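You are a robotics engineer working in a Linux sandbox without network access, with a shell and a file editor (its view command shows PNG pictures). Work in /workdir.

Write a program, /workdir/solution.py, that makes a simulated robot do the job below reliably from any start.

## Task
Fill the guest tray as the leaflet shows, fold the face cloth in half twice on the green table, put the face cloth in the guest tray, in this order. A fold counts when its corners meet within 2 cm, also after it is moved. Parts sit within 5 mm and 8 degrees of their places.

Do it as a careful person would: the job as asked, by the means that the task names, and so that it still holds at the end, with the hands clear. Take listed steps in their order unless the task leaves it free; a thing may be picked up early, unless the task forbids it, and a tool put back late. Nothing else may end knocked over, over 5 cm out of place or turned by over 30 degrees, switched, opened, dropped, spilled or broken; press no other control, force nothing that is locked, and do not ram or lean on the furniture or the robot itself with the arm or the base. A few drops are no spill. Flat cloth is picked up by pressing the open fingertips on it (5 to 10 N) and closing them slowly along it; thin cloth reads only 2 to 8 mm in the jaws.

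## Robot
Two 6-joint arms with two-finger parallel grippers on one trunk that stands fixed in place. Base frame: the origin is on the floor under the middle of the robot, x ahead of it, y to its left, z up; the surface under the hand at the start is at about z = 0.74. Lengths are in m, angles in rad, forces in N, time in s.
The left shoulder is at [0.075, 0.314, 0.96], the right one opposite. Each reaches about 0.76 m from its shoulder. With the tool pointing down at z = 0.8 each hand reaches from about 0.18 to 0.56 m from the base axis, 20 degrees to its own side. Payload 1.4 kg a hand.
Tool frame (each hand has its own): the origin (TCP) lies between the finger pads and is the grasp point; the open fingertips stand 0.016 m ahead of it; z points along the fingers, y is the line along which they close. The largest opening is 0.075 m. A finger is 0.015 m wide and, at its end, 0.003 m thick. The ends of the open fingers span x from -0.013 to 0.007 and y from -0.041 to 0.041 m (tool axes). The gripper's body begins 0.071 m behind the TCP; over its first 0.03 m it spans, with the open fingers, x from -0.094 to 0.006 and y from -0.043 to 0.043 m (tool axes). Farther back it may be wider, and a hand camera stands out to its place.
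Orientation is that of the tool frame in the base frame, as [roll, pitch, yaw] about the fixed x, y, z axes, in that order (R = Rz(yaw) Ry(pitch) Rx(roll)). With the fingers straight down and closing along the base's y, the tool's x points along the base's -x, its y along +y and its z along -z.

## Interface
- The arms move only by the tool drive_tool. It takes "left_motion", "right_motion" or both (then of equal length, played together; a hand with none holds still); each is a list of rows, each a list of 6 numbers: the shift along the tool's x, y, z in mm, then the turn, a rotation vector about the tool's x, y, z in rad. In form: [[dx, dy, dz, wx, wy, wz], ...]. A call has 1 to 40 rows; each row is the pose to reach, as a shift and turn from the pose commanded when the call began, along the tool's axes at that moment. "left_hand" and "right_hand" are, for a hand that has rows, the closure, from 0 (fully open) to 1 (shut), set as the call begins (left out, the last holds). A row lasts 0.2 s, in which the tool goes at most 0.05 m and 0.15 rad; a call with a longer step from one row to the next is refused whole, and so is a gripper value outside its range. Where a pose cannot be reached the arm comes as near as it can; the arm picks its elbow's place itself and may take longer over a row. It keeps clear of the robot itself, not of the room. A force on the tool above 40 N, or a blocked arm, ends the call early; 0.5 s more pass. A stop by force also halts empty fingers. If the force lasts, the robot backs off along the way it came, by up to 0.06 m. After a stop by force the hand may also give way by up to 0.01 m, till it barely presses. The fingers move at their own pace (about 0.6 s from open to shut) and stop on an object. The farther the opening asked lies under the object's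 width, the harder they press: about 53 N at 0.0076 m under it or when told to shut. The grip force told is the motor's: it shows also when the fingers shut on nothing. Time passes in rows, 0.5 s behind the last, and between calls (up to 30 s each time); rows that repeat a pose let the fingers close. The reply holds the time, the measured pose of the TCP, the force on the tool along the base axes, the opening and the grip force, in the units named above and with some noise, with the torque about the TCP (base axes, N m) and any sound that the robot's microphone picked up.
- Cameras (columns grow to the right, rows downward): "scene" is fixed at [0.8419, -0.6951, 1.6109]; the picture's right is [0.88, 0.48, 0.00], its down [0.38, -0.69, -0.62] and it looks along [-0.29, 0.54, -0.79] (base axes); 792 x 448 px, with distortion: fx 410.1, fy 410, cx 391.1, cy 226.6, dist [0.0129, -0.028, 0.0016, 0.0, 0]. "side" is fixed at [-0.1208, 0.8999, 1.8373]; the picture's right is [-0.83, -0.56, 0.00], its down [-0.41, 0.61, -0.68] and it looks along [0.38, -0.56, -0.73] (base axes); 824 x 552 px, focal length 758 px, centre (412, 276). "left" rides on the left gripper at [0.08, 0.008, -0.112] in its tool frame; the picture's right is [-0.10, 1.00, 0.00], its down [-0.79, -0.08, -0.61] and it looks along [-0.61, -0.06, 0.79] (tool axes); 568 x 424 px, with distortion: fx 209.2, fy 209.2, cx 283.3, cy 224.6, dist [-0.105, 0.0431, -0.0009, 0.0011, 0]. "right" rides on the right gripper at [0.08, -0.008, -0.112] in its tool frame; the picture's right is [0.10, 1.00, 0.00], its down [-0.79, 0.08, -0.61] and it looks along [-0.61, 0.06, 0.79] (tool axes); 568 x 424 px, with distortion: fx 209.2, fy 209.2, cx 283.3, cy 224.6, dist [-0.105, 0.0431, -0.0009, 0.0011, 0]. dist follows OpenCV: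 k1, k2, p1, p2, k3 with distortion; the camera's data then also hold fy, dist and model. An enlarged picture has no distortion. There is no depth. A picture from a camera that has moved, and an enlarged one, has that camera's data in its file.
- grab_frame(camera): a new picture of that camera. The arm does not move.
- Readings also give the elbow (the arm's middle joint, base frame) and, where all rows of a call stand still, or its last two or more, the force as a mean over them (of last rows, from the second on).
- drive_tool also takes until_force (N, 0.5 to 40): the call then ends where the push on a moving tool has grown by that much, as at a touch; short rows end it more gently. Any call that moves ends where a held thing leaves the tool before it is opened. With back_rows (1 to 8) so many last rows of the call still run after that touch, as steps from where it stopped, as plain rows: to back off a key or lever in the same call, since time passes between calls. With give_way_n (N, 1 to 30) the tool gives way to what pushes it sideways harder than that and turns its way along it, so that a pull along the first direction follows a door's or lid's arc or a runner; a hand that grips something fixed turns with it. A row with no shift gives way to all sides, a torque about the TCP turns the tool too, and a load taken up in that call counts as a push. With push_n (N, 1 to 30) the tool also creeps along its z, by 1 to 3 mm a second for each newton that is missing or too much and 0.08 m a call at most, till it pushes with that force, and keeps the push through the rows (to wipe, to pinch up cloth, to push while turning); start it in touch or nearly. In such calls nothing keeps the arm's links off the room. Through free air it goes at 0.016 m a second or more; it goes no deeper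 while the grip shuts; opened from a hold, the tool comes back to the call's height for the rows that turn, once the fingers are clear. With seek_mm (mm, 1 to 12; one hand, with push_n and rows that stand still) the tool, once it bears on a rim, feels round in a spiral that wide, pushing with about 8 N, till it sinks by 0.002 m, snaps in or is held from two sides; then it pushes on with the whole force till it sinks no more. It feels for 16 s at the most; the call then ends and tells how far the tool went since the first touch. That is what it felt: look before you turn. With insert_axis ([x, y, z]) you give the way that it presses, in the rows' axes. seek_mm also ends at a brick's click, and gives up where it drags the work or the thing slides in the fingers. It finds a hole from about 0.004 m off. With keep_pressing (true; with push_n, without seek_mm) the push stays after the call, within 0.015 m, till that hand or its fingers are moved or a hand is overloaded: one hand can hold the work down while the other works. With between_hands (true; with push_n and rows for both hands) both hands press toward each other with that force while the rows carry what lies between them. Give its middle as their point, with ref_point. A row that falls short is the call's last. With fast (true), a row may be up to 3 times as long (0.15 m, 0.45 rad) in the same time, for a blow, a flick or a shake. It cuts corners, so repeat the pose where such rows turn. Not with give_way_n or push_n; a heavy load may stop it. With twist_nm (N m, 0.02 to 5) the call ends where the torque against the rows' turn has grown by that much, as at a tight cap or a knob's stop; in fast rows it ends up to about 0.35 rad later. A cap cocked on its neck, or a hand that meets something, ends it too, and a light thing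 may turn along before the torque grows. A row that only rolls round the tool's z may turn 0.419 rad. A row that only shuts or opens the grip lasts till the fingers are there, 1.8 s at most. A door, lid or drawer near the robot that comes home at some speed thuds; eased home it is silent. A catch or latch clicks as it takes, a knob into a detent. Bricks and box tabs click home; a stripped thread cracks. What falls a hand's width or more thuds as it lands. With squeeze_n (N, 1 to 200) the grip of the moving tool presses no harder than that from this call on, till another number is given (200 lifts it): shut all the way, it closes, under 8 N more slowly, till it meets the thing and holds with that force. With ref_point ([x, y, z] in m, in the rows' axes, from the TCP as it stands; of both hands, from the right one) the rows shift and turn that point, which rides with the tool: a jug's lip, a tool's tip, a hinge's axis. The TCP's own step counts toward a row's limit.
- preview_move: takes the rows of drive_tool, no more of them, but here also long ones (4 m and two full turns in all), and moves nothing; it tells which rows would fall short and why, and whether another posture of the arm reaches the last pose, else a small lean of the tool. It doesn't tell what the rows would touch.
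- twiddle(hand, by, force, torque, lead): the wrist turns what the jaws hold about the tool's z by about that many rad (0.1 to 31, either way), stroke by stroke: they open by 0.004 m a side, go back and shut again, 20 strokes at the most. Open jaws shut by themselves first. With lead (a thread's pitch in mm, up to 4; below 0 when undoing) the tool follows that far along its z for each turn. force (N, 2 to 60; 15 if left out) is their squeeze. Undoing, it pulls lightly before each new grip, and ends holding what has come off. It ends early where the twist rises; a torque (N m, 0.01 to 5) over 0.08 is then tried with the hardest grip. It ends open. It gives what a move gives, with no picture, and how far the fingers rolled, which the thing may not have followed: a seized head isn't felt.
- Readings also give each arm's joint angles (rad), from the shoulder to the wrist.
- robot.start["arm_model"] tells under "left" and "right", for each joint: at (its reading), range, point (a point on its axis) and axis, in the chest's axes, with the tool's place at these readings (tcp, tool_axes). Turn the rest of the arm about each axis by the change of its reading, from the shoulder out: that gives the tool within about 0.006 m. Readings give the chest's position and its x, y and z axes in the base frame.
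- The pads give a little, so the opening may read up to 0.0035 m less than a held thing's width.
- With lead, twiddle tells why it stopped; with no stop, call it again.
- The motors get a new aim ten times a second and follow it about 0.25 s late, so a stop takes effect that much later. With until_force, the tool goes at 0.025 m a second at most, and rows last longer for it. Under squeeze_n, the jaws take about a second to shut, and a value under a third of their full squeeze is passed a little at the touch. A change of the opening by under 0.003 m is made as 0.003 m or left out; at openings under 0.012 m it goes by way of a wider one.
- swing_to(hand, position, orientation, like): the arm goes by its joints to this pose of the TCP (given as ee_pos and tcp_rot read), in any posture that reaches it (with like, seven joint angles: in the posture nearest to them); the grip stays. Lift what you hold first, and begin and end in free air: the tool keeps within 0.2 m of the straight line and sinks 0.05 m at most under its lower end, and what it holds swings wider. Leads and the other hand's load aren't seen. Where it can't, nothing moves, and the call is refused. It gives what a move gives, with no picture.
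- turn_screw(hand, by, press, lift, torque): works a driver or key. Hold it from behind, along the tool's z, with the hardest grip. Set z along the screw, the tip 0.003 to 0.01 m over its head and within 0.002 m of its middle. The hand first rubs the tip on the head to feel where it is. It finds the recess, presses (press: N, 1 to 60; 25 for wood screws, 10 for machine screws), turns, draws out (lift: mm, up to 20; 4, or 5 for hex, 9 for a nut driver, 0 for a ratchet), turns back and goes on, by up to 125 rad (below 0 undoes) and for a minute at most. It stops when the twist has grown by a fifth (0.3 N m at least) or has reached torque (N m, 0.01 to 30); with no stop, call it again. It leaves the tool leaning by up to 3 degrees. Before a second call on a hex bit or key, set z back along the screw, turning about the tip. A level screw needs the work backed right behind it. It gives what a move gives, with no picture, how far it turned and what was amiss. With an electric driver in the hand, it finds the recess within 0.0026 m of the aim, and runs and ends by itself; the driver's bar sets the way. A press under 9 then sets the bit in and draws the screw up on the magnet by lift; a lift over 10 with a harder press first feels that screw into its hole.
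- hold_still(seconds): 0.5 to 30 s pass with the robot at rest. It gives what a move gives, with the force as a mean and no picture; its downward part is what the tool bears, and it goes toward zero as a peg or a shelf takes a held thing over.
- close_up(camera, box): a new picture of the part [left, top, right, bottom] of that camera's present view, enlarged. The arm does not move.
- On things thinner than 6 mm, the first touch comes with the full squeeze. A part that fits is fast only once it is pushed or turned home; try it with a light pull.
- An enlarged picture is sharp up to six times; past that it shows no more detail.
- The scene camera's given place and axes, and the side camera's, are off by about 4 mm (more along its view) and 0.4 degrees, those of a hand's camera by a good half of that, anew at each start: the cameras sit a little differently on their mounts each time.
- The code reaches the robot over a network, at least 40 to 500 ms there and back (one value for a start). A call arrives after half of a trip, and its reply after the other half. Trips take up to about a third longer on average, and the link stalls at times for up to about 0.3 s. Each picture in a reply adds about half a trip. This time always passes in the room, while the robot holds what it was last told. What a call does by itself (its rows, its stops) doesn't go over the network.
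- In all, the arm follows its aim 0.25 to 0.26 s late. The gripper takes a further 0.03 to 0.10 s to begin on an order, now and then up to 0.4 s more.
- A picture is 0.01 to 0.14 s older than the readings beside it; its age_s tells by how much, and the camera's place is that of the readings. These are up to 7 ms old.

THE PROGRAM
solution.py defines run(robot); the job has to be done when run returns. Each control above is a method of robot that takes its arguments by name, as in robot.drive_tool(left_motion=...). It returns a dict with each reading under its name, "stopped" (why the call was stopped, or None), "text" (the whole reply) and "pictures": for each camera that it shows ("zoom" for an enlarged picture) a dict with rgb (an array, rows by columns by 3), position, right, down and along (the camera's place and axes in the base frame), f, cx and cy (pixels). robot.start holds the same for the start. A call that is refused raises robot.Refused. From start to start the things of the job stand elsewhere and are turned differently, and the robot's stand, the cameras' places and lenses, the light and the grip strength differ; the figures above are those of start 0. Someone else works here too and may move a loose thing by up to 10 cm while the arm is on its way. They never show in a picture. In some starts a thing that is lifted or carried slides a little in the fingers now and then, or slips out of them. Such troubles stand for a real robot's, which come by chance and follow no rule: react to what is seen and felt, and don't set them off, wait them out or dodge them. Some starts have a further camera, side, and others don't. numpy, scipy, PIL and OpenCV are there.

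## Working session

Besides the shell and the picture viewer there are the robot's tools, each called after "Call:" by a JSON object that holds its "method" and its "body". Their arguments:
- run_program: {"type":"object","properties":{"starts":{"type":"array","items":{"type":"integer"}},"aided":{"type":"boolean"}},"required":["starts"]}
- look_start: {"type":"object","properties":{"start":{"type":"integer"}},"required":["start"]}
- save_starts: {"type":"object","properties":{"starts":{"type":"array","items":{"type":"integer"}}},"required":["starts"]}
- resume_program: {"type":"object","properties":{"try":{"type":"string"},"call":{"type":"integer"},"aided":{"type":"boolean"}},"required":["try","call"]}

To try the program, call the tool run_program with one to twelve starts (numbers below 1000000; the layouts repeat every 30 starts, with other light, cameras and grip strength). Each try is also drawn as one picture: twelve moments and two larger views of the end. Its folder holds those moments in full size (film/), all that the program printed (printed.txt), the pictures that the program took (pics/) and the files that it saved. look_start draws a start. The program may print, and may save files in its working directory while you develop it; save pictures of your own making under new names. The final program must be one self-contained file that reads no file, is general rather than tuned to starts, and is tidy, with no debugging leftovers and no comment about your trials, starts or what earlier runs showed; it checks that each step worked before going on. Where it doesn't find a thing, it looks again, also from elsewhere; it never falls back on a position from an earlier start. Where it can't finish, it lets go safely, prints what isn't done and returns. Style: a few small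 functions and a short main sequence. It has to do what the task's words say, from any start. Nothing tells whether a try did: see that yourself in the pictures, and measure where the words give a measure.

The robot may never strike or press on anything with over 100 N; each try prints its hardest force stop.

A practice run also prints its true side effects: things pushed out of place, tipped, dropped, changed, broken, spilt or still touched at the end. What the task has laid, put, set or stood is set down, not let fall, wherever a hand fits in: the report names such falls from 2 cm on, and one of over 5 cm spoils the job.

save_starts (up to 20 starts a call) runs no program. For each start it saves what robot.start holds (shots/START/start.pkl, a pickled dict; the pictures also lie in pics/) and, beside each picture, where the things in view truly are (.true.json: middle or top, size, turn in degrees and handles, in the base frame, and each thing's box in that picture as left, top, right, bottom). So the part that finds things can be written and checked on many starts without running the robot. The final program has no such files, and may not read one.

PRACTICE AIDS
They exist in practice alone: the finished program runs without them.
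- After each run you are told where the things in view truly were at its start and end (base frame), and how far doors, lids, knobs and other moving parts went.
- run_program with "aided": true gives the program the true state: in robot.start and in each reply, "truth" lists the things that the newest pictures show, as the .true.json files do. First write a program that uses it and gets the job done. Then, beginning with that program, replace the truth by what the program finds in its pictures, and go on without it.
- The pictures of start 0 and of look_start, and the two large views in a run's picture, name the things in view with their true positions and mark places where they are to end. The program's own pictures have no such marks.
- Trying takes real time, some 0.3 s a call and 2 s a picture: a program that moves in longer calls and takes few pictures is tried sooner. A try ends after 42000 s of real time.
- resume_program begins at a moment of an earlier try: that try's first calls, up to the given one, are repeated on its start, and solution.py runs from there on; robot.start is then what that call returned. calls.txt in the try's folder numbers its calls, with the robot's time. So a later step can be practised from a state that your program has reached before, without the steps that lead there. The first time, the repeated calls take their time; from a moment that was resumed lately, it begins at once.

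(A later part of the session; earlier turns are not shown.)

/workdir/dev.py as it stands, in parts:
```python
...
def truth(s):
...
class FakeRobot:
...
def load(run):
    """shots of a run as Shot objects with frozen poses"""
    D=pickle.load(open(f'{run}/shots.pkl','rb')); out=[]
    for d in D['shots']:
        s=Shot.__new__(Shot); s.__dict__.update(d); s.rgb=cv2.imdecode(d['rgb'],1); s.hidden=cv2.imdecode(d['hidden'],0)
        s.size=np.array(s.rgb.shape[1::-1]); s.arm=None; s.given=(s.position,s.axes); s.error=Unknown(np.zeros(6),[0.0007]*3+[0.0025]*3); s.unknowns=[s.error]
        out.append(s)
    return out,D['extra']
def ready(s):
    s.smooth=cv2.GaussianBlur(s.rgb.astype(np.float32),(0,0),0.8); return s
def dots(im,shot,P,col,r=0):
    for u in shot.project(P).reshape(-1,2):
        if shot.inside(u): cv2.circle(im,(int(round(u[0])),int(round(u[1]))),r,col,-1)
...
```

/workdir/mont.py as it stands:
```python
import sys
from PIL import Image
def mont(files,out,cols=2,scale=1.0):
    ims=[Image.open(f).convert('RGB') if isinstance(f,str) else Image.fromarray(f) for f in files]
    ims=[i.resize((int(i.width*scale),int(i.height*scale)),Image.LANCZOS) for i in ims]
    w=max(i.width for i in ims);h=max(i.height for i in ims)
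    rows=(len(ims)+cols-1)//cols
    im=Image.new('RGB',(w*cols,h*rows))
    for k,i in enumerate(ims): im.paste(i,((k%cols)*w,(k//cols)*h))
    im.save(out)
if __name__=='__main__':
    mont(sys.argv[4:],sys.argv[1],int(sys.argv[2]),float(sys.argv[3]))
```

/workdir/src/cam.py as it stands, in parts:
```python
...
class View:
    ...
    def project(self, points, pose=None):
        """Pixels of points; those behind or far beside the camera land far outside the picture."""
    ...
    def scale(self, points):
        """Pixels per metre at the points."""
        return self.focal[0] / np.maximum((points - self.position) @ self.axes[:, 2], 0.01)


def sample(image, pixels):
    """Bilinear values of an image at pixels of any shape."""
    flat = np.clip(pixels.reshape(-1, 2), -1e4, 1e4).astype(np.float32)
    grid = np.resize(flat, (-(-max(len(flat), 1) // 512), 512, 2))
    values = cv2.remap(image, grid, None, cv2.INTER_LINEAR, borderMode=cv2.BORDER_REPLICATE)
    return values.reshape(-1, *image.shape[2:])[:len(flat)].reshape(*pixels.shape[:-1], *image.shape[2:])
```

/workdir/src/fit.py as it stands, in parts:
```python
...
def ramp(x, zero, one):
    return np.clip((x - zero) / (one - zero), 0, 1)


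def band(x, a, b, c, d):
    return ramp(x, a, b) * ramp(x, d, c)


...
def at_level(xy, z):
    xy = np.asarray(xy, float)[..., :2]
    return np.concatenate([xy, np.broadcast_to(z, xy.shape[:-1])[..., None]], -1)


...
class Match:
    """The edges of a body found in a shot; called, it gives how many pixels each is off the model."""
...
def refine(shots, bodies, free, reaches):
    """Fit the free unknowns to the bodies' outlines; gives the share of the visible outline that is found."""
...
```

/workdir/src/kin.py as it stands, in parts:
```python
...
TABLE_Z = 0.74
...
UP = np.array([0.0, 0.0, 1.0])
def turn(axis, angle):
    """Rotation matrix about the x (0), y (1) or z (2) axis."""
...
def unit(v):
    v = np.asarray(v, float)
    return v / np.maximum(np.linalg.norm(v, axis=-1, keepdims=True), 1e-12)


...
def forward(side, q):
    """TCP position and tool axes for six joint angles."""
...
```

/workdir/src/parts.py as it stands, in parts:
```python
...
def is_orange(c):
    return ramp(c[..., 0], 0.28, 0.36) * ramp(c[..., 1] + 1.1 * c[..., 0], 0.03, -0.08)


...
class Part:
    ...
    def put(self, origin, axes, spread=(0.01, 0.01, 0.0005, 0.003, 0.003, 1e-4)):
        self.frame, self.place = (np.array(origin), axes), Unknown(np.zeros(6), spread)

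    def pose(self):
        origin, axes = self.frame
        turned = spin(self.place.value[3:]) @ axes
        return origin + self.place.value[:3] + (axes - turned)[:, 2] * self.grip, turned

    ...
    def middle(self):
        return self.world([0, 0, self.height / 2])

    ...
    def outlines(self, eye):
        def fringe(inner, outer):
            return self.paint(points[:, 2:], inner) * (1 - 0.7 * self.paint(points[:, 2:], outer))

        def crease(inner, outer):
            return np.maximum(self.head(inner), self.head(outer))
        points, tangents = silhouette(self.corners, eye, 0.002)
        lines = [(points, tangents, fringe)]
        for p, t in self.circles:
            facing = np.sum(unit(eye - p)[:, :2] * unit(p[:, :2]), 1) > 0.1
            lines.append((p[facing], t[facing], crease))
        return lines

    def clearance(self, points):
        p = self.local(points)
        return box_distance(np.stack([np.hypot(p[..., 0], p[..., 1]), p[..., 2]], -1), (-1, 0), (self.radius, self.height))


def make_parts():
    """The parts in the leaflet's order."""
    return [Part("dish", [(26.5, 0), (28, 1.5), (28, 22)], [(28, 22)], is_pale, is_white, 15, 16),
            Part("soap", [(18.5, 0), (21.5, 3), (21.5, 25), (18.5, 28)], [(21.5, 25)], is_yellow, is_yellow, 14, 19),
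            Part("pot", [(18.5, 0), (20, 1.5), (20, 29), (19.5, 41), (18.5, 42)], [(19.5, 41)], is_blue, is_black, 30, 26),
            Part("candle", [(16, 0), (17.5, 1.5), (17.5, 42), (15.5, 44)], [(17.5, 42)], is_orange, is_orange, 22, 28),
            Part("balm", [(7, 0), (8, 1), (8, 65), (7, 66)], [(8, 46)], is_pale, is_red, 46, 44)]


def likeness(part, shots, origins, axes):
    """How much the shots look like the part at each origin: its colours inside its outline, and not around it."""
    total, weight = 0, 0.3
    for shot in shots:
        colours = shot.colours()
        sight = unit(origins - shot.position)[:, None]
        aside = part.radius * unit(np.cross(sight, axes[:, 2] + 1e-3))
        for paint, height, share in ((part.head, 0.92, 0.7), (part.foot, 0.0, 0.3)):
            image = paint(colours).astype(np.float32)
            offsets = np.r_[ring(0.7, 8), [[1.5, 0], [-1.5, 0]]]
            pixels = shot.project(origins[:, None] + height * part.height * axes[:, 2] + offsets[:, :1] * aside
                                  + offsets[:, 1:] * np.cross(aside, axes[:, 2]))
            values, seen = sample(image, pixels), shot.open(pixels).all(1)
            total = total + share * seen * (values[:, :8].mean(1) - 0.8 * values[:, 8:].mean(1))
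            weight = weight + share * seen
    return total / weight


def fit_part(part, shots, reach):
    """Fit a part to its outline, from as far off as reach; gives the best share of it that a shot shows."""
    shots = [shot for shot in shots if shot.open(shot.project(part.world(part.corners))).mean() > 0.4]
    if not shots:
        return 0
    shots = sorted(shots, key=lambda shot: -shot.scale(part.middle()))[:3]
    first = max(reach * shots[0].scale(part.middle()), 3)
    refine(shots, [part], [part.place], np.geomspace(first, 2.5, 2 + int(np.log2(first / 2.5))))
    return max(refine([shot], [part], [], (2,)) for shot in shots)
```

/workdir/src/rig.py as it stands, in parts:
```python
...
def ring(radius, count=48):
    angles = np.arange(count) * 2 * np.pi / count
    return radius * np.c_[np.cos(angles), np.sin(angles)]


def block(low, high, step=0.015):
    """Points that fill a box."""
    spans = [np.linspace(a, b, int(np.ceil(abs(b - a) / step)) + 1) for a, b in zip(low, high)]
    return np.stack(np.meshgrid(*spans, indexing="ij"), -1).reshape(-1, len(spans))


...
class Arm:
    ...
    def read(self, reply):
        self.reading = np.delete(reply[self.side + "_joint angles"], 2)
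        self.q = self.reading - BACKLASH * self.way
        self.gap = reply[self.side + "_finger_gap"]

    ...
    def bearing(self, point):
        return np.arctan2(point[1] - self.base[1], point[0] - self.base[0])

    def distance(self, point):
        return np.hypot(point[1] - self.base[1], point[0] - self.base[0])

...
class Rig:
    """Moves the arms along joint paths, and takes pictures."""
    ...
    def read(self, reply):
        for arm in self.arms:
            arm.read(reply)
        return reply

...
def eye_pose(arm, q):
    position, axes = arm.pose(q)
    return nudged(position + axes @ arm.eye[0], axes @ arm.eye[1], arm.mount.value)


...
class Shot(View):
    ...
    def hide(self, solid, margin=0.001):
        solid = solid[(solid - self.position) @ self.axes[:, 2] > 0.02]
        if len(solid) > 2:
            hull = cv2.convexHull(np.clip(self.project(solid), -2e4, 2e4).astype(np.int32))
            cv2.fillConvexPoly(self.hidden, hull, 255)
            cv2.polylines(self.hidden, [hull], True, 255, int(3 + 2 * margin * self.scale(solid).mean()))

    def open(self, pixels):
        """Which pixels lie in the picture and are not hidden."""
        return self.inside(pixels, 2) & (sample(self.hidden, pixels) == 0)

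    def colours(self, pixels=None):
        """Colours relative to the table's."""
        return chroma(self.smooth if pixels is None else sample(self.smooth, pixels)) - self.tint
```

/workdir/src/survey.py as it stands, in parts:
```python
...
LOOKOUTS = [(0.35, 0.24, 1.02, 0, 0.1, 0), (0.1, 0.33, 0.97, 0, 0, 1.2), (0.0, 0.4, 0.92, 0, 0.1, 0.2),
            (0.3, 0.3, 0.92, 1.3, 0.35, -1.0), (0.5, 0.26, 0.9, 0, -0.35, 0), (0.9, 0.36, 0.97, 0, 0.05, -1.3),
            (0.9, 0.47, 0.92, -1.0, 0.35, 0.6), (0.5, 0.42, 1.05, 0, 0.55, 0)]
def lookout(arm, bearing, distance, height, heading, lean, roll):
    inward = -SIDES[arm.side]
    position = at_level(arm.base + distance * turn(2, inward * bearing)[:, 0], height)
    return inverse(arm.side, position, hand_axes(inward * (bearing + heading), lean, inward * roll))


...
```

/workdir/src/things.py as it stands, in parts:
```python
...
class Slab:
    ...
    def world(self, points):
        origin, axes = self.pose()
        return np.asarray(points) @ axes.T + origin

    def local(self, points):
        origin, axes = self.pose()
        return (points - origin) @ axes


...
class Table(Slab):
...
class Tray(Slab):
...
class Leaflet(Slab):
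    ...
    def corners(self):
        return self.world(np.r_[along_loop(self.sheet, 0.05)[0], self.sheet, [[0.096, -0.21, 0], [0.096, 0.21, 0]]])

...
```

```bash
cd /workdir && python3 - <<'E'
p='/workdir/src/parts.py'; s=open(p).read()
a=s.index('def likeness'); b=s.index('def fit_part')
s=s[:a]+'''def likeness(part, shots, origins, axis):
    """How much the shots look like the part at each origin: its colours inside its outline, and not around it."""
    probes = np.r_[ring(0.8 * part.radius, 8), ring(1.15 * part.radius + 0.004, 8)[:5]]
    total, weight = 0, 0.3
    for shot in shots:
        sight = (origins - shot.position)[:, None]
        aside = unit(np.cross(sight, axis))
        beyond = np.cross(aside, axis) * np.sign(sight @ axis)[..., None]
        for paint, height, way, share in ((part.head, 0.95, 1, 0.7), (part.foot, 0.05, -1, 0.3)):
            pixels = shot.project(origins[:, None] + height * part.height * axis
                                  + probes[:, :1] * aside + way * probes[:, 1:] * beyond)
            values, seen = sample(shot.painted(paint), pixels), shot.open(pixels).all(1)
            total = total + share * seen * (values[:, :8].mean(1) - values[:, 8:].mean(1))
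            weight = weight + share * seen
    return total / weight


'''+s[b:]
s=s.replace("return ramp(c[..., 0], 0.28, 0.36) * ramp(","return band(c[..., 0], 0.27, 0.35, 0.7, 0.85) * ramp(")
s+='''

def peaks(points, scores, count, apart):
    """The best scoring points, each some way from the others."""
    scores = scores.copy()
    for _ in range(count):
        best = scores.argmax()
        yield points[best], scores[best]
        scores[np.linalg.norm(points - points[best], axis=1) < apart] = -np.inf
'''
open(p,'w').write(s)
p='/workdir/src/rig.py'; s=open(p).read()
s+='''
    def painted(self, paint):
        """How well each pixel suits a colour."""
        return paint(self.colours()).astype(np.float32)
'''
open(p,'w').write(s)
E
cat > /tmp/a.py <<'E'
exec(open('dev.py').read())
ims=[]
for s in (0,3,4,9,11,14,18,20):
    shots,ex=load(f'runs/009_start{s}'); T=truth(s); d=ex['tray'][:2]-T['tray']['c'][:2]
    table=Table(ex['table']); leaf=Leaflet(ex['leaflet']); tray=Tray(ex['tray'])
    half=ready(shots[18]); half.hide(leaf.corners(),.005)
    grid=table.world(at_level(block(-table.size/2,table.size/2,.006),0)); grid=grid[leaf.clearance(grid)>0]
    for label,use in (('scene',[half]),('all',[half,ready(shots[2]),ready(shots[9]),ready(shots[10])]),('zoom',None)):
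      out=[]; t=time.time()
      for p in make_parts():
        u=use or [ready(x) for x in shots if x.note==p.name and x.cam=='left']
        if not u: continue
        L=likeness(p,u,grid,UP); k=L.argmax(); far=np.linalg.norm(grid[:,:2]-T[p.name]['c'][:2],axis=1)>.04
        p.put(grid[k],np.eye(3)); sh=fit_part(p,u,.006); e=(p.pose()[0][:2]-T[p.name]['c'][:2]-d)*1000
        if not use and p.name=='dish':
            m=Match(u[0],p,3); im=u[0].rgb.copy(); dots(im,u[0],p.world(p.corners),(255,0,0))
            for v in m.pixels: cv2.circle(im,tuple(v.round().astype(int)),0,(0,255,255),-1)
            ims.append(cv2.resize(cv2.getRectSubPix(im,(240,240),tuple(u[0].project(p.middle()))),None,fx=2,fy=2,interpolation=0))
        p.put(grid[far][L[far].argmax()],np.eye(3)); sh2=fit_part(p,u,.006)
        out.append(f'{p.name} {L[~far].max():.2f}/{L[far].max():.2f} sh {sh:.2f}/{sh2:.2f} e{e[0]:.0f},{e[1]:.0f}')
      print(s,label,' | '.join(out))
cv2.imwrite('v/parts.png',np.vstack([np.hstack(ims[:4]),np.hstack(ims[4:8])])[:,:,::-1])
E
python3 /tmp/a.py
```

```text
0 scene dish 0.65/0.28 sh 0.86/0.16 e-2,4 | soap 0.73/0.17 sh 0.93/0.15 e-0,3 | pot 0.48/0.20 sh 0.89/0.16 e0,1 | candle 0.68/0.39 sh 0.97/0.33 e-1,1 | balm 0.61/0.14 sh 0.91/0.18 e-1,3
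0 all dish 0.75/0.20 sh 0.95/0.40 e-1,2 | soap 0.71/0.13 sh 0.94/0.44 e-0,2 | pot 0.65/0.22 sh 0.90/0.17 e0,1 | candle 0.43/0.13 sh 0.97/0.10 e-1,2 | balm 0.55/0.25 sh 0.93/0.23 e-1,2
0 zoom dish 0.71/0.11 sh 0.86/0.04 e-0,2 | soap 0.77/0.00 sh 1.00/0.00 e3,2 | pot 0.68/0.09 sh 0.61/0.07 e9,-1 | candle 0.70/0.00 sh 0.58/0.00 e-1,1 | balm 0.70/0.26 sh 0.83/0.18 e-0,1
3 scene dish 0.62/0.28 sh 0.71/0.26 e-1,2 | soap 0.42/0.28 sh 0.42/0.14 e16,10 | pot 0.69/0.16 sh 0.90/0.11 e-2,0 | candle 0.59/0.18 sh 0.78/0.31 e1,1 | balm 0.72/0.33 sh 0.92/0.19 e-2,0
3 all dish 0.62/0.24 sh 0.98/0.29 e-1,2 | soap 0.47/0.17 sh 0.85/0.11 e-2,1 | pot 0.69/0.12 sh 0.92/0.17 e-2,0 | candle 0.50/0.09 sh 0.97/0.31 e-0,0 | balm 0.66/0.18 sh 0.90/0.12 e-2,1
3 zoom dish 0.68/0.07 sh 0.32/0.09 e5,-1 | soap 0.77/0.03 sh 0.97/0.04 e-1,1 | pot 0.55/0.06 sh 0.69/0.03 e-1,-0 | candle 0.70/0.00 sh 0.68/0.00 e0,-0 | balm 0.65/0.14 sh 0.87/0.10 e-1,0
4 scene dish 0.57/0.21 sh 0.84/0.34 e-1,2 | soap 0.77/0.25 sh 0.93/0.37 e-1,1 | pot 0.72/0.24 sh 0.92/0.18 e-1,1 | candle 0.63/0.41 sh 0.93/0.28 e0,-1 | balm 0.66/0.24 sh 0.84/0.22 e-1,1
4 all dish 0.57/0.21 sh 0.86/0.34 e-1,2 | soap 0.73/0.17 sh 0.93/0.16 e-0,0 | pot 0.74/0.18 sh 0.93/0.14 e-0,0 | candle 0.44/0.12 sh 0.95/0.28 e-0,1 | balm 0.54/0.23 sh 0.87/0.20 e-1,1
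4 zoom dish 0.73/0.17 sh 0.23/0.07 e3,6 | soap 0.77/0.00 sh 0.97/0.00 e-1,-1 | pot 0.62/0.01 sh 0.57/0.00 e-2,4 | candle 0.68/0.00 sh 0.55/0.00 e-1,1 | balm 0.58/0.18 sh 0.87/0.00 e-0,0
9 scene dish 0.65/0.22 sh 0.85/0.13 e0,0 | soap 0.70/0.22 sh 0.96/0.22 e1,0 | pot 0.73/0.24 sh 0.91/0.18 e1,1 | candle 0.60/0.29 sh 0.89/0.25 e0,-3 | balm 0.59/0.16 sh 0.94/0.10 e0,2
9 all dish 0.65/0.17 sh 0.89/0.07 e0,5 | soap 0.58/0.22 sh 0.96/0.27 e1,-0 | pot 0.75/0.16 sh 0.92/0.15 e1,0 | candle 0.49/0.29 sh 0.88/0.25 e0,-1 | balm 0.51/0.14 sh 0.94/0.35 e0,1
9 zoom dish 0.69/0.12 sh 0.21/0.09 e6,-0 | soap 0.75/0.00 sh 0.85/0.00 e1,-0 | pot 0.68/0.03 sh 0.82/0.00 e0,2 | candle 0.69/0.03 sh 0.65/0.01 e0,0 | balm 0.74/0.19 sh 0.88/0.28 e0,1
11 scene dish 0.72/0.16 sh 0.89/0.09 e1,2 | soap 0.77/0.25 sh 0.98/0.09 e1,1 | pot 0.71/0.17 sh 0.92/0.12 e1,1 | candle 0.73/0.33 sh 0.98/0.37 e3,1 | balm 0.56/0.15 sh 0.81/0.00 e2,1
11 all dish 0.74/0.24 sh 0.90/0.49 e1,2 | soap 0.90/0.14 sh 0.98/0.10 e1,1 | pot 0.63/0.18 sh 0.92/0.18 e2,0 | candle 0.42/0.11 sh 0.98/0.39 e1,2 | balm 0.52/0.21 sh 0.88/0.17 e2,1
11 zoom dish 0.72/0.16 sh 0.99/0.07 e0,1 | soap 0.77/0.05 sh 0.99/0.00 e-0,0 | pot 0.63/0.00 sh 0.90/0.02 e1,0
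14 scene dish 0.50/0.16 sh 0.68/0.05 e-1,1 | soap 0.54/0.25 sh 0.96/0.25 e-1,1 | pot 0.55/0.16 sh 0.92/0.23 e-1,1 | candle 0.53/0.11 sh 0.56/0.05 e4,-9 | balm 0.58/0.12 sh 0.92/0.33 e-1,1
14 all dish 0.67/0.20 sh 0.96/0.28 e-1,1 | soap 0.72/0.16 sh 0.94/0.17 e-1,1 | pot 0.64/0.13 sh 0.92/0.18 e-1,1 | candle 0.54/0.05 sh 1.00/0.09 e-0,1 | balm 0.58/0.22 sh 0.93/0.15 e-1,1
14 zoom dish 0.69/0.17 sh 0.95/0.11 e-0,2 | soap 0.72/0.09 sh 0.97/0.09 e-0,1 | pot 0.53/0.05 sh 0.78/0.00 e-1,1 | candle 0.71/0.00 sh 0.70/0.00 e-1,2 | balm 0.72/0.26 sh 0.83/0.01 e0,3
18 scene dish 0.34/0.21 sh 0.34/0.12 e3,4 | soap 0.74/0.32 sh 0.96/0.46 e1,2 | pot 0.73/0.26 sh 0.92/0.23 e0,1 | candle 0.51/0.41 sh 0.39/0.27 e-10,-30 | balm 0.61/0.21 sh 0.93/0.11 e-1,1
18 all dish 0.38/0.17 sh 0.60/0.03 e4,0 | soap 0.62/0.14 sh 0.93/0.46 e-0,0 | pot 0.73/0.17 sh 0.92/0.30 e-0,1 | candle 0.59/0.12 sh 1.00/0.15 e1,1 | balm 0.56/0.18 sh 0.93/0.18 e-1,1
18 zoom dish 0.75/0.15 sh 0.89/0.00 e-0,1 | soap 0.76/0.12 sh 0.86/0.00 e3,1 | pot 0.60/0.01 sh 0.74/0.00 e2,1 | candle 0.70/0.13 sh 0.70/0.15 e2,-0 | balm 0.73/0.24 sh 0.85/0.00 e0,1
20 scene dish 0.65/0.25 sh 0.89/0.46 e-1,3 | soap 0.70/0.17 sh 0.94/0.15 e-1,2 | pot 0.32/0.19 sh 0.92/0.15 e-0,2 | candle 0.65/0.28 sh 0.85/0.19 e1,-1 | balm 0.57/0.23 sh 0.89/0.06 e-1,2
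20 all dish 0.63/0.15 sh 0.87/0.09 e-1,2 | soap 0.52/0.15 sh 0.95/0.21 e-1,1 | pot 0.55/0.18 sh 0.92/0.29 e0,1 | candle 0.68/0.14 sh 0.96/0.19 e0,1 | balm 0.44/0.26 sh 0.87/0.18 e-1,2
20 zoom dish 0.71/0.07 sh 0.21/0.01 e2,5 | soap 0.77/0.00 sh 0.95/0.00 e-1,2 | pot 0.70/0.19 sh 0.40/0.10 e20,6 | candle 0.73/0.03 sh 0.75/0.00 e-0,1 | balm 0.76/0.05 sh 0.87/0.04 e2,3
```

View /workdir/v/parts.png

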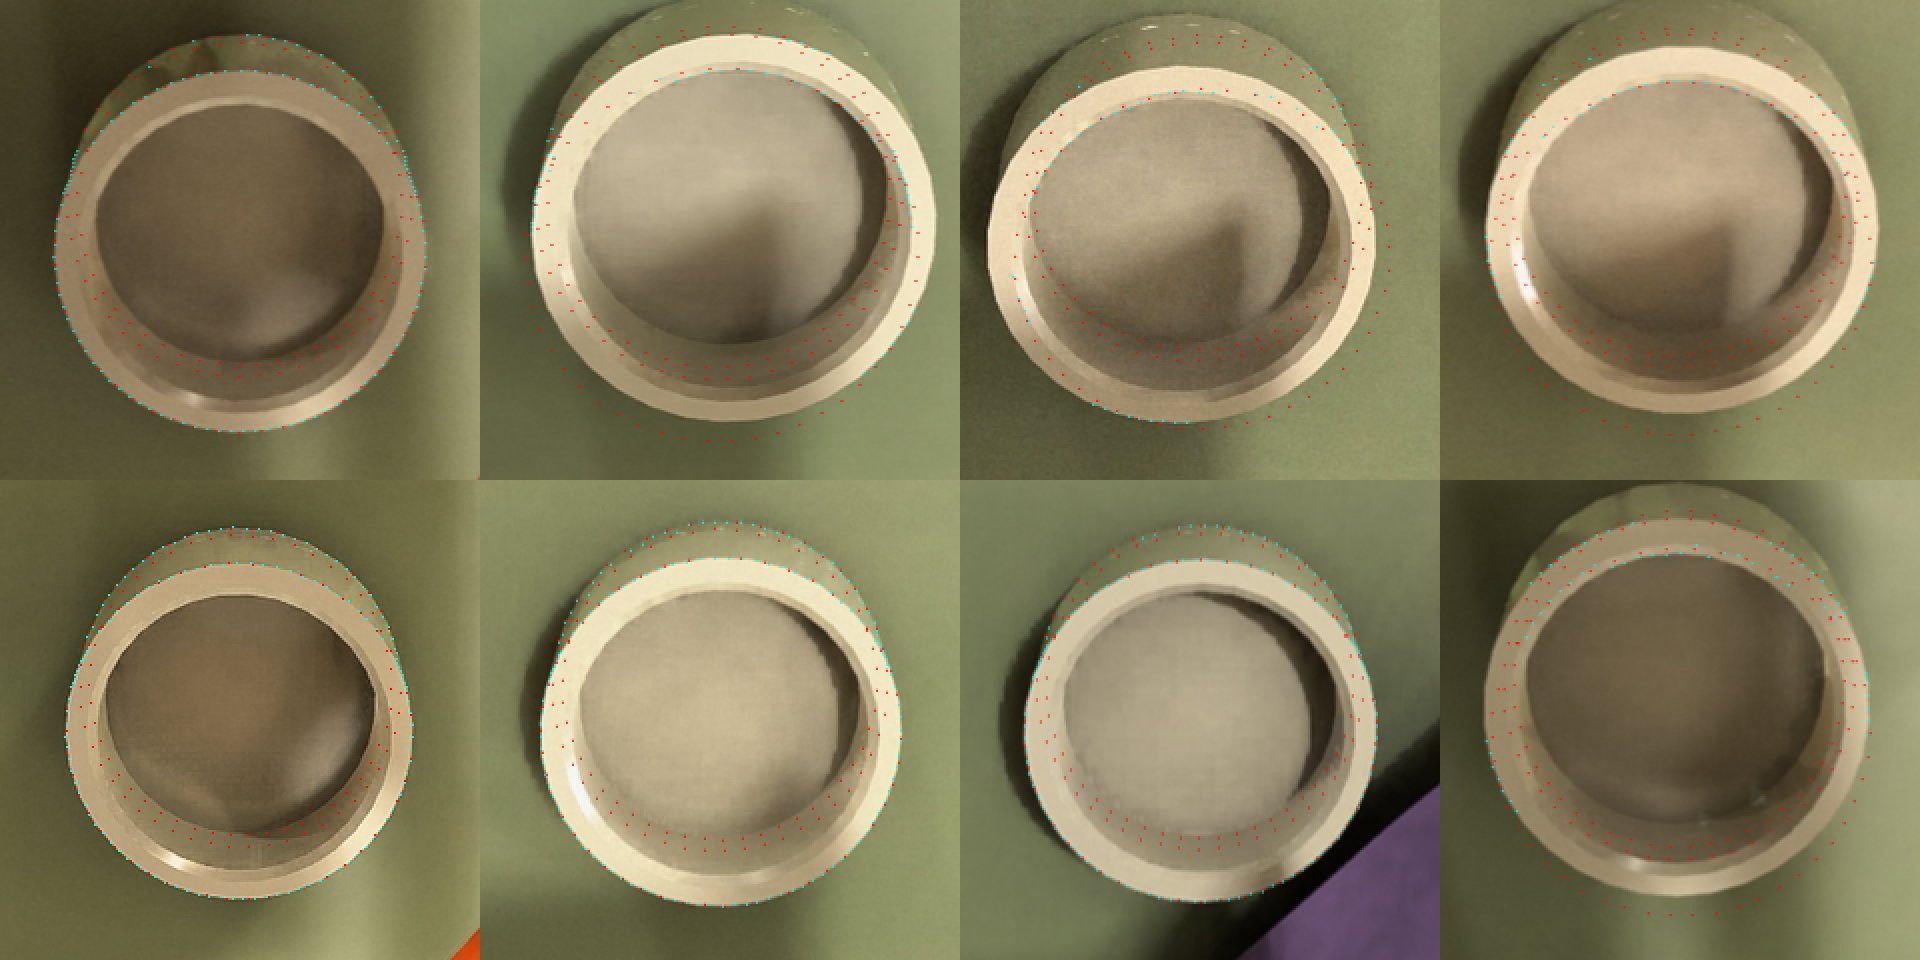

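```bash
cd /workdir && python3 - <<'E'
p='/workdir/src/parts.py'; s=open(p).read()
s=s.replace('''            return np.maximum(self.head(inner), self.head(outer))
''','''            return np.maximum(self.head(inner) * ramp(inner[..., 2] - outer[..., 2], 0.02, 0.12),
                              self.foot(outer) - self.foot(inner))
''')
s=s.replace("lines.append((p[facing], t[facing], crease))","lines.append((p[facing], t[facing] * np.sign(eye[2] - p[0, 2]), crease))")
s=s.replace("(1 - 0.7 * self.paint","(1 - 0.72 * self.paint").replace("[(19.5, 41)], is_blue","[(19.5, 30)], is_blue")
a=s.index('def fit_part'); b=s.index('def peaks')
s=s[:a]+'''def fit_part(part, shots, reach):
    """Fit a part to its outline, from as far off as reach; gives the best share of it that a shot shows."""
    shots = [shot for shot in shots if shot.open(shot.project(part.world(part.corners))).mean() > 0.4]
    shots = sorted(shots, key=lambda shot: -shot.scale(part.middle()))[:3]
    best = 0, part.place.value
    for start in [[0, 0], *ring(reach, 6)] if shots else []:
        part.place.value = np.r_[start, 0.0, 0, 0, 0]
        first = max(reach * shots[0].scale(part.middle()), 3)
        refine(shots, [part], [part.place], np.geomspace(first, 2.5, 2 + int(np.log2(first / 2.5))))
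        share = max(refine([shot], [part], [], (2,)) for shot in shots)
        if share > best[0]:
            best = share, part.place.value
        if share > 0.75:
            break
    share, part.place.value = best
    return share


'''+s[b:]
open(p,'w').write(s)
E
cat > /tmp/a.py <<'E'
exec(open('dev.py').read())
ims=[]
def show(p,u,Z=300):
    m=Match(u,p,3); r=.04*u.scale(p.middle()); c=u.project(p.middle()); k=Z/2/r
    im=cv2.warpAffine(u.rgb,np.array([[k,0,Z/2-k*c[0]],[0,k,Z/2-k*c[1]]]),(Z,Z),flags=cv2.INTER_CUBIC)
    for Q,_,_ in p.outlines(p.local(u.position)):
        for v in (u.project(p.world(Q))-c)*k+Z/2: cv2.circle(im,tuple(v.round().astype(int)),1,(255,0,255),-1)
    for v in (m.pixels-c)*k+Z/2: cv2.circle(im,tuple(v.round().astype(int)),1,(0,255,255),-1)
    return im
for s in (0,3,4,9,11,14,18,20):
    shots,ex=load(f'runs/009_start{s}'); T=truth(s); d=ex['tray'][:2]-T['tray']['c'][:2]
    table=Table(ex['table']); leaf=Leaflet(ex['leaflet']); tray=Tray(ex['tray'])
    half=ready(shots[18]); half.hide(leaf.corners(),.005)
    grid=table.world(at_level(block(-table.size/2,table.size/2,.006),0)); grid=grid[leaf.clearance(grid)>0]
    for label,use in (('scene',[half]),('all',[half,ready(shots[2]),ready(shots[9]),ready(shots[10])]),('zoom',None)):
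      for p in make_parts():
        u=use or [ready(x) for x in shots if x.note==p.name and x.cam=='left']
        if not u: continue
        L=likeness(p,u,grid,UP); k=L.argmax()
        p.put(grid[k],np.eye(3)); sh=fit_part(p,u,.006); e=(p.pose()[0][:2]-T[p.name]['c'][:2]-d)*1000
        if sh<.65 or np.linalg.norm(e)>3.5: print(s,label,p.name,round(sh,2),e); ims.append(show(p,u[0]))
ims+=[ims[0]*0]*(-len(ims)%6)
cv2.imwrite('v/parts.png',np.vstack([np.hstack(ims[i:i+6]) for i in range(0,len(ims),6)])[:,:,::-1])
E
python3 /tmp/a.py; sed -n '/^def show/,/return im/p' /tmp/a.py >> dev.py; cat >> dev.py <<'E'
def sheet(ims,name='v/s.png',cols=6):
    ims=list(ims); ims+=[ims[0]*0]*(-len(ims)%cols)
    cv2.imwrite(name,np.vstack([np.hstack(ims[i:i+cols]) for i in range(0,len(ims),cols)])[:,:,::-1])
E
```

```text
0 scene dish 0.83 [-1.9488  4.0378]
0 zoom soap 1.0 [2.8142 2.2708]
0 zoom pot 0.74 [ 6.5331 -0.3293]
0 zoom candle 0.56 [-1.0134  1.2612]
3 scene soap 0.42 [9.1691 7.0655]
4 zoom dish 0.55 [-1.6397  3.5249]
4 zoom pot 0.52 [-3.374   3.9766]
4 zoom candle 0.4 [-1.7391  0.4815]
18 scene dish 0.43 [-0.3681  1.6784]
18 scene candle 0.36 [ -9.244  -28.4819]
20 zoom pot 0.35 [15.7584  7.0238]
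```

View /workdir/v/parts.png

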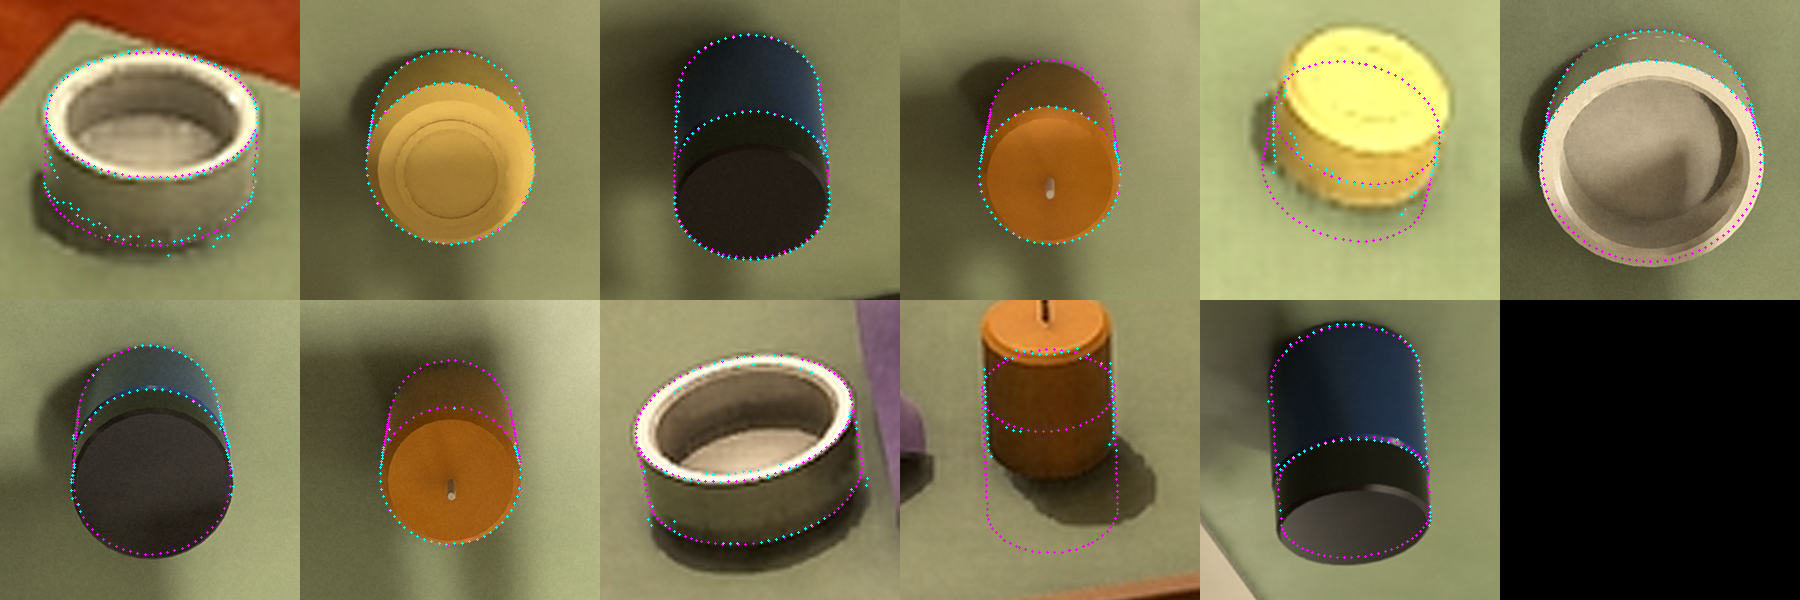

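```bash
cd /workdir && cat runs/009_start20/pics/*_zoom.json | tail -n 40 | tr -d '\n ' | tail -c 600; echo; cat > /tmp/a.py <<'E'
exec(open('dev.py').read())
for s in (0,3,4,9,11,14,18,20):
    shots,ex=load(f'runs/009_start{s}'); T=truth(s); d=ex['tray'][:2]-T['tray']['c'][:2]
    rig=Rig(FakeRobot(s)); out=[]
    for p in make_parts():
        u=[ready(x) for x in shots if x.note==p.name and x.cam=='left']
        if not u: continue
        p.put(at_level(T[p.name]['c'][:2]+d,TABLE_Z),np.eye(3),(.01,.01,.01,.001,.001,1e-4)); sh=fit_part(p,u,.008); e=p.place.value[:3]*1000
        J=json.load(open(f'runs/009_start{s}/pics/{u[0].call:03d}_zoom.json')); P,R=forward('left',u[0].q); dp=(np.array(J['position'])-P-R@rig.left.eye[0])*1000
        b=rig.left.bearing(P); e=e@turn(2,b)
        print(s,p.name,f'r {rig.left.distance(P):.2f} b {b:.2f} lean {np.arccos(-R[2,2]):.2f} sh {sh:.2f} e',e.round(1),'moved',dp.round(1))
E
python3 /tmp/a.py
```

```text
"along":[0.6573,0.0017,-0.7536],"f":804.1,"cx":312.1,"cy":454.3,"age_s":0.044}{"position":[0.5801,0.2425,0.886],"right":[0.109,0.994,0.0107],"down":[0.0477,-0.016,0.9988],"along":[0.9929,-0.1084,-0.0491],"f":571.1,"cx":322.3,"cy":549.0,"age_s":0.042}{"position":[0.3552,0.1498,0.9728],"right":[0.4656,0.8849,0.0065],"down":[0.661,-0.3527,0.6623],"along":[0.5884,-0.3041,-0.7492],"f":666.4,"cx":304.4,"cy":419.7,"age_s":0.038}{"position":[0.4155,0.4147,0.9765],"right":[-0.2768,0.9606,0.0245],"down":[0.7347,0.1951,0.6497],"along":[0.6194,0.1978,-0.7598],"f":749.6,"cx":281.9,"cy":423.1,"age_s":0.046}
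0 dish r 0.29 b 0.51 lean 0.05 sh 0.86 e [ 0.8  1.8 -0.7] moved [  600.8 -1101.6   650.9]Traceback (most recent call last):
  File "/tmp/a.py", line 9, in <module>
    J=json.load(open(f'runs/009_start{s}/pics/{u[0].call:03d}_zoom.json')); P,R=forward('left',u[0].q); dp=(np.array(J['position'])-P-R@rig.left.eye[0])*1000
                ~~~~^^^^^^^^^^^^^^^^^^^^^^^^^^^^^^^^^^^^^^^^^^^^^^^^^^^^^
FileNotFoundError: [Errno 2] No such file or directory: 'runs/009_start0/pics/075_zoom.json'
```

```bash
cd /workdir && tail -5 runs/009_start0/calls.txt | cut -c1-150; python3 - <<'E'
s=open('/tmp/a.py').read()
s=s.replace("json.load(open(f'runs/009_start{s}/pics/{u[0].call:03d}_zoom.json'))","json.load(open([f for f in sorted(glob.glob(f'runs/009_start{s}/pics/*.json')) if 'true' not in f and '/000_' not in f][shots.index(u[0])]))")
open('/tmp/a.py','w').write(s)
E
python3 /tmp/a.py
```

```text
91 110.3 s hold_still
92 111.3 s drive_tool
93 112.4 s drive_tool
94 113.4 s drive_tool
95 113.5 s close_up
0 dish r 0.29 b 0.51 lean 0.05 sh 0.86 e [ 0.8  1.8 -0.7] moved [-0.   0.3 -0.4]
0 soap r 0.49 b 0.08 lean 0.17 sh 1.00 e [2.8 2.1 1.7] moved [-0.6  1.3  0.9]
0 pot r 0.57 b -0.14 lean 0.44 sh 0.80 e [5.2 0.6 2.9] moved [-0.1  1.3 -1.1]
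0 candle r 0.33 b 0.08 lean 0.06 sh 0.56 e [-0.5  1.3 -2.3] moved [ 0.2 -0.9 -0.4]
0 balm r 0.32 b -0.19 lean 0.05 sh 0.83 e [-0.6  1.3  0.1] moved [0.4 0.4 0.1]
3 dish r 0.46 b -0.13 lean 0.07 sh 0.88 e [0.3 1.8 2.8] moved [-0.1  1.3  0.2]
3 soap r 0.35 b -0.06 lean 0.06 sh 0.97 e [-1.2  1.2  0.8] moved [-0.2 -0.6  0.1]
3 pot r 0.29 b -0.47 lean 0.07 sh 0.67 e [-0.7 -0.4 -0.5] moved [-0.3  0.8 -0.4]
3 candle r 0.38 b -0.80 lean 0.08 sh 0.71 e [ 0.7 -0.3 -2.3] moved [ 0.7  0.8 -0.4]
3 balm r 0.36 b -0.35 lean 0.06 sh 0.88 e [-1.8 -0.2  1.3] moved [-0.1 -0.4 -0.3]
4 dish r 0.47 b -0.19 lean 0.01 sh 0.95 e [-3.8  3.2  5.4] moved [-0.1  0.9 -0.4]
4 soap r 0.28 b -0.42 lean 0.06 sh 0.98 e [-0.2 -1.  -0. ] moved [ 0.2  0.9 -0.5]
4 pot r 0.48 b 0.01 lean 0.05 sh 0.78 e [-5.1  4.   5.1] moved [-0.3 -1.3  0.4]
4 candle r 0.28 b 0.24 lean 0.06 sh 0.40 e [  6.2   0.3 -15.9] moved [-0.  -0.5 -0.1]
4 balm r 0.34 b -0.25 lean 0.07 sh 0.86 e [-0.6  0.4  0.7] moved [ 0.2  1.1 -0.1]
9 dish r 0.49 b -0.10 lean 0.09 sh 0.94 e [0.  1.2 2.3] moved [0.1 0.6 0.3]
9 soap r 0.49 b -0.34 lean 0.12 sh 0.85 e [0.8 0.1 0.7] moved [-0.3 -0.6  0.6]
9 pot r 0.54 b 0.12 lean 0.40 sh 0.87 e [0.5 1.6 0.1] moved [ 0.3 -1.1  0.4]
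9 candle r 0.42 b 0.07 lean 0.01 sh 0.68 e [ 0.4  0.2 -1.1] moved [ 0.3 -0.4  0.4]
9 balm r 0.36 b 0.06 lean 0.01 sh 0.87 e [0.2 0.7 1.4] moved [-0.3  1.2  0.3]
11 dish r 0.28 b 0.71 lean 0.02 sh 0.99 e [0.9 1.  1. ] moved [ 0.  -0.3  0.6]
11 soap r 0.20 b -0.59 lean 0.04 sh 0.98 e [-0.6  0.   0.6] moved [ 0.  -0.4  0.4]
11 pot r 0.46 b 0.32 lean 0.04 sh 0.88 e [ 1.2 -0.2  1.2] moved [ 0.1 -0.7  0.9]
14 dish r 0.45 b -0.33 lean 0.08 sh 0.95 e [-0.8  1.4  1. ] moved [ 0.7  1.4 -0.1]
14 soap r 0.51 b -0.59 lean 0.21 sh 0.95 e [-0.7  0.3  1.1] moved [ 0.8  1.2 -0.2]
14 pot r 0.23 b -0.59 lean 0.07 sh 0.75 e [-1.7  0.4 -0.3] moved [-0.1 -0.1 -0.1]
14 candle r 0.36 b -0.50 lean 0.07 sh 0.68 e [-1.7  1.  -2.2] moved [-0.2 -0.7  0.1]
14 balm r 0.34 b -0.12 lean 0.07 sh 0.87 e [-0.2  3.   1.2] moved [ 0.2 -0.8 -0.5]
18 dish r 0.37 b -0.81 lean 0.04 sh 0.88 e [-1.1  0.7  1.1] moved [0.6 1.  0.1]
18 soap r 0.55 b 0.03 lean 0.38 sh 0.90 e [1.7 1.4 3.3] moved [-0.4 -1.2 -0. ]
18 pot r 0.48 b -0.11 lean 0.07 sh 0.73 e [2.  1.3 1.2] moved [-0.1  1.2 -0.3]
18 candle r 0.58 b -0.66 lean 0.48 sh 0.73 e [ 2.6  0.9 -1. ] moved [ 0.8  1.3 -0.3]
18 balm r 0.28 b -0.29 lean 0.04 sh 0.89 e [0.2 0.7 0.3] moved [-0.3 -0.3 -0. ]
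20 dish r 0.38 b 0.42 lean 0.06 sh 0.83 e [0.1 3.2 1.1] moved [-0.6  0.7  0.3]
20 soap r 0.33 b 0.02 lean 0.06 sh 0.95 e [-0.6  2.1  0.3] moved [-0.6  0.7 -0.3]
20 pot r 0.66 b -0.11 lean 0.86 sh 0.77 e [7.2 8.1 6.3] moved [-0.3  0.8 -0.1]
20 candle r 0.42 b -0.47 lean 0.07 sh 0.74 e [-0.6  0.9  0.1] moved [-0.4 -0.5  0.1]
20 balm r 0.46 b 0.31 lean 0.05 sh 0.87 e [2.6 1.9 0.3] moved [-0.3 -0.5  0.4]
```

```bash
cd /workdir && cat > /tmp/a.py <<'E'
exec(open('dev.py').read())
rig=Rig(FakeRobot(0)); arm=rig.left
U=[arm.offsets,arm.stand,arm.mount]
def jac(f):
    p,R=f(); C=[]
    for u in U:
        for i in range(len(u.value)):
            u.value[i]+=1e-6; p2,R2=f(); u.value[i]-=1e-6
            C.append(np.r_[p2-p,Rotation.from_matrix(R2@R.T).as_rotvec()]*1e6*u.spread[i])
    return np.array(C).T
W=[(0,.66,.77,0,.86,0),(0,.48,.86,0,.05,0),(.5,.4,.76,0,0,1.5),(1,.5,.78,0,.15,0),(-.5,.28,.78,0,0,0),(.7,.58,.76,0,.5,0)]
JW=[jac(lambda:arm.pose(lookout(arm,*w)))[:3] for w in W]
def info(l):
    q=lookout(arm,*l); J=jac(lambda:eye_pose(arm,q))/np.r_[[.001]*3,[.003]*3][:,None]; return J.T@J
def ev(L):
    C=np.linalg.inv(np.eye(17)+sum(info(l) for l in L)); return np.array([np.sqrt(np.diag(J@C@J.T))*1000 for J in JW]).round(1).tolist()
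for l in LOOKOUTS: print(lookout(arm,*l).round(2))
print(ev(LOOKOUTS))
print(ev(LOOKOUTS+[(.6,.6,.88,0,.7,0)]))
print(ev(LOOKOUTS+[(.6,.63,.88,0,.75,0),(0.2,.5,.87,0,.15,0)]))
print([lookout(arm,*w).round(2) for w in W])
E
python3 /tmp/a.py; head -12 runs/009_start20/log.txt | cut -c1-250;  head -12 runs/009_start4/log.txt | cut -c1-250; cat exp/cal3.py
```

```text
[ 0.35 -0.04  1.69  1.39  1.57  0.  ]
[ 0.22  0.29  1.53  1.32  1.57 -1.08]
[ 0.02  0.59  1.28  1.17  1.57 -0.18]
[ 0.17  0.23  1.82  1.05  1.22 -0.42]
[ 0.5   0.49  1.65  1.35  1.57 -0.  ]
[0.78 0.35 1.45 1.29 1.57 1.18]
[0.97 0.84 0.88 1.25 1.88 0.44]
[ 0.5   0.26  1.3   1.03  1.57 -0.  ]
[[1.4, 1.4, 1.8], [1.2, 1.1, 1.7], [1.4, 1.1, 1.4], [1.3, 1.0, 1.6], [1.7, 1.6, 1.4], [1.2, 1.0, 1.6]]
[[1.3, 1.3, 1.4], [1.2, 1.0, 1.3], [1.2, 1.0, 1.0], [1.2, 0.9, 1.2], [1.6, 1.6, 1.2], [1.1, 0.9, 1.2]]
[[1.2, 1.1, 1.3], [1.0, 0.9, 1.2], [1.2, 1.0, 1.0], [1.1, 0.9, 1.2], [1.5, 1.4, 1.2], [1.1, 0.9, 1.1]]
[array([-0.  ,  1.24,  0.92,  0.12,  1.57,  0.  ]), array([-0.  ,  1.17,  0.49,  1.43,  1.57,  0.  ]), array([ 0.61,  0.76,  1.68,  0.69,  1.57, -1.39]), array([ 1.  ,  1.14,  0.86,  1.  ,  1.57, -0.  ]), array([-0.5 ,  0.48,  2.09,  0.57,  1.57,  0.  ]), array([0.7 , 1.16, 0.95, 0.54, 1.57, 0.  ])]
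[c5 t4 p1] tray shares [0.5343, 0.9657]
[c55 t66 p17] coarse 0.6086
[c55 t66 p17] coarse 0.7091
[c55 t66 p17] calibration 0.7813
[c55 t66 p17] calibration 0.8096
[c55 t66 p17] [0.6558, 0.102, 0.0012] [0.5065, -0.1359, 3.2289] [0.8558, -0.0381, 0.0151] [0.511, -0.137, 0.753] -3.0543
[c55 t66 p17] [-0.0016, 0.0004, -0.003, -0.0044, 0.0022, -0.0082]
[c55 t66 p17] [-0.0083, 0.0133, 0.0074, 0.0581, -0.0148, -0.0777] [0.0099, -0.0016, -0.0019, 0.0058, -0.0177] [0.0017, -0.0009, -0.0033, -0.0032, 0.0029, 0.0024]
[c55 t66 p17] [0.0039, 0.0209, -0.0002, 0.0002, 0.0157, -0.0075] [-0.0053, 0.004, 0.0007, -0.0023, -0.0217] [-0.0007, -0.0025, 0.0022, -0.0058, -0.0006, -0.0003]
[c64 t79 p23] miss [2.5687, 0.8964, -1.4718] [0.0148, 0.1947, 0.0264] 1
[c71 t85 p24] miss [1.36, -3.481, -2.211] [-0.9464, -0.2275, 0.7482] 4
[c78 t93 p25] miss [-0.1991, -2.5839, 3.4445] [-1.4232, -0.0106, 0.3334] 4
[c5 t4 p1] tray shares [0.3829, 0.7714]
[c55 t72 p17] coarse 0.6658
[c55 t72 p17] coarse 0.7028
[c55 t72 p17] calibration 0.7703
[c55 t72 p17] calibration 0.8015
[c55 t72 p17] [0.5594, 0.0008, 0.0005] [0.4753, -0.1815, 4.7306] [0.7694, -0.0492, 0.1264] [0.476, -0.182, 0.753] -1.5533
[c55 t72 p17] [-0.0002, 0.0021, 0.0056, 0.0002, 0.0037, 0.001]
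[c55 t72 p17] [-0.0021, 0.0215, -0.0055, -0.0575, 0.0039, -0.0066] [-0.0177, 0.0, 0.0008, -0.0013, -0.0212] [-0.0003, -0.0027, 0.0001, -0.003, 0.0007, 0.0007]
[c55 t72 p17] [0.0051, 0.0249, -0.0017, 0.0611, 0.0136, -0.0134] [0.013, -0.0002, -0.0023, -0.0002, -0.026] [0.0021, -0.0005, -0.002, -0.0014, 0.0005, -0.0003]
[c67 t89 p23] miss [-1.9715, -4.1794, -0.8252] [-6.9622, 1.5486, -7.2184] 4
[c74 t98 p24] miss [-1.2583, 3.8056, -4.1413] [-1.004, -0.35, 0.5108] 4
[c81 t108 p25] miss [-1.078, 2.9326, 2.8931] [0.6544, 0.2627, 1.4974] 4
exec(open('dev.py').read())
np.set_printoptions(precision=1)
out=pickle.load(open('cal.pkl','rb'))
rv=lambda w:Rotation.from_rotvec(w).as_matrix()
def grav(side,q):
    p,R=forward(side,q); J=jacobian(side,q)
    c=R@[-.04,0,-.11]; t=J.T@np.r_[0,0,-1,np.cross(c,[0,0,-1])]*9
    a1,a2=q[1],q[1]+q[2]-FOREARM_BEND
    t[2]+=3*np.sin(a2); t[1]+=3*np.sin(a2)+6.5*np.sin(a1)
    return t
SZ=dict(off=[.1]*6,mount=[.003]*3+[.005]*3,sag=[.01]*4,play=[.02]*3,dirn=[.01]*6,brot=[.03]*2,bpos=[.02]*3,gain=[.05]*6,free=[.02]*3+[.05]*3)
def pose(side,r,P):
    q=r['q']+P['off']
    if 'sag' in P: q[1:5]+=P['sag']*r['t'][1:5]
    if 'play' in P: q[3:]+=P['play']*np.tanh(r['t'][3:]/.1)
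    if 'dirn' in P: q+=P['dirn']*r['e']
    if 'gain' in P: q+=P['gain']*(r['q']-[0,.7,1.3,1,1.57,0])
    p,R=forward(side,q); b=np.array([.06,.3*SIDES[side],.92])
    if 'brot' in P: B=rv([*P['brot'],0]); p=B@(p-b)+b; R=B@R
    if 'bpos' in P: p=p+P['bpos']
    for k in ('mount','free'):
      if k in P: p=p+R@P[k][:3]; R=R@rv(P[k][3:])
    return p,R
for s in out:
  for side in SIDES:
    V=[v for v in out[s] if v['cam']==side and v['n']>130 and v['med']<0.3]
    rows=[]
    for v in V:
        q=joints(v['o'],side); p,R=forward(side,q)
        Wt=np.linalg.cholesky(np.linalg.inv(v['cov']*0.3+np.diag([.0004]*3+[.001]*3)**2)).T
        rows.append(dict(q=q,t=grav(side,q),e=np.sign(v['qc'][side]-q),W=Wt,cp=R.T@(v['p0']-p),cR=R.T@v['R0'],v=v))
    print(s,side,len(V))
    for extra in (['bpos','brot','dirn','sag'],['bpos','brot','dirn','sag','play'],['bpos','brot','dirn','sag','gain']):
        model=['off','mount']+extra; sg=np.concatenate([SZ[m] for m in model])
        un=lambda x:dict(zip(model,np.split(x*sg,np.cumsum([len(SZ[m]) for m in model])[:-1])))
        def res(x,raw=False):
            P=un(x); o=[]
            for r in rows:
                p,R=pose(side,r,P); v=r['v']; w=Rotation.from_matrix(v['R']@(R@r['cR']).T).as_rotvec()
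                o.append(np.r_[v['p']-v['R']@r['cR'].T@r['cp']-p,w] if raw else r['W']@np.r_[v['p']-p-R@r['cp'],w])
            return np.array(o) if raw else np.r_[np.concatenate(o),x]
        f=optimize.least_squares(res,np.zeros(len(sg)),loss='soft_l1',f_scale=2)
        print('   ','+'.join(extra),'chi2 %.0f/%d'%(np.sum(f.fun**2),6*len(rows)),np.median(np.abs(res(f.x,True)),0)*1500, {k:(v*1000).round().astype(int).tolist() for k,v in un(f.x).items()} if extra[-1]!='gain' else (un(f.x)['gain']*1000).round())
```

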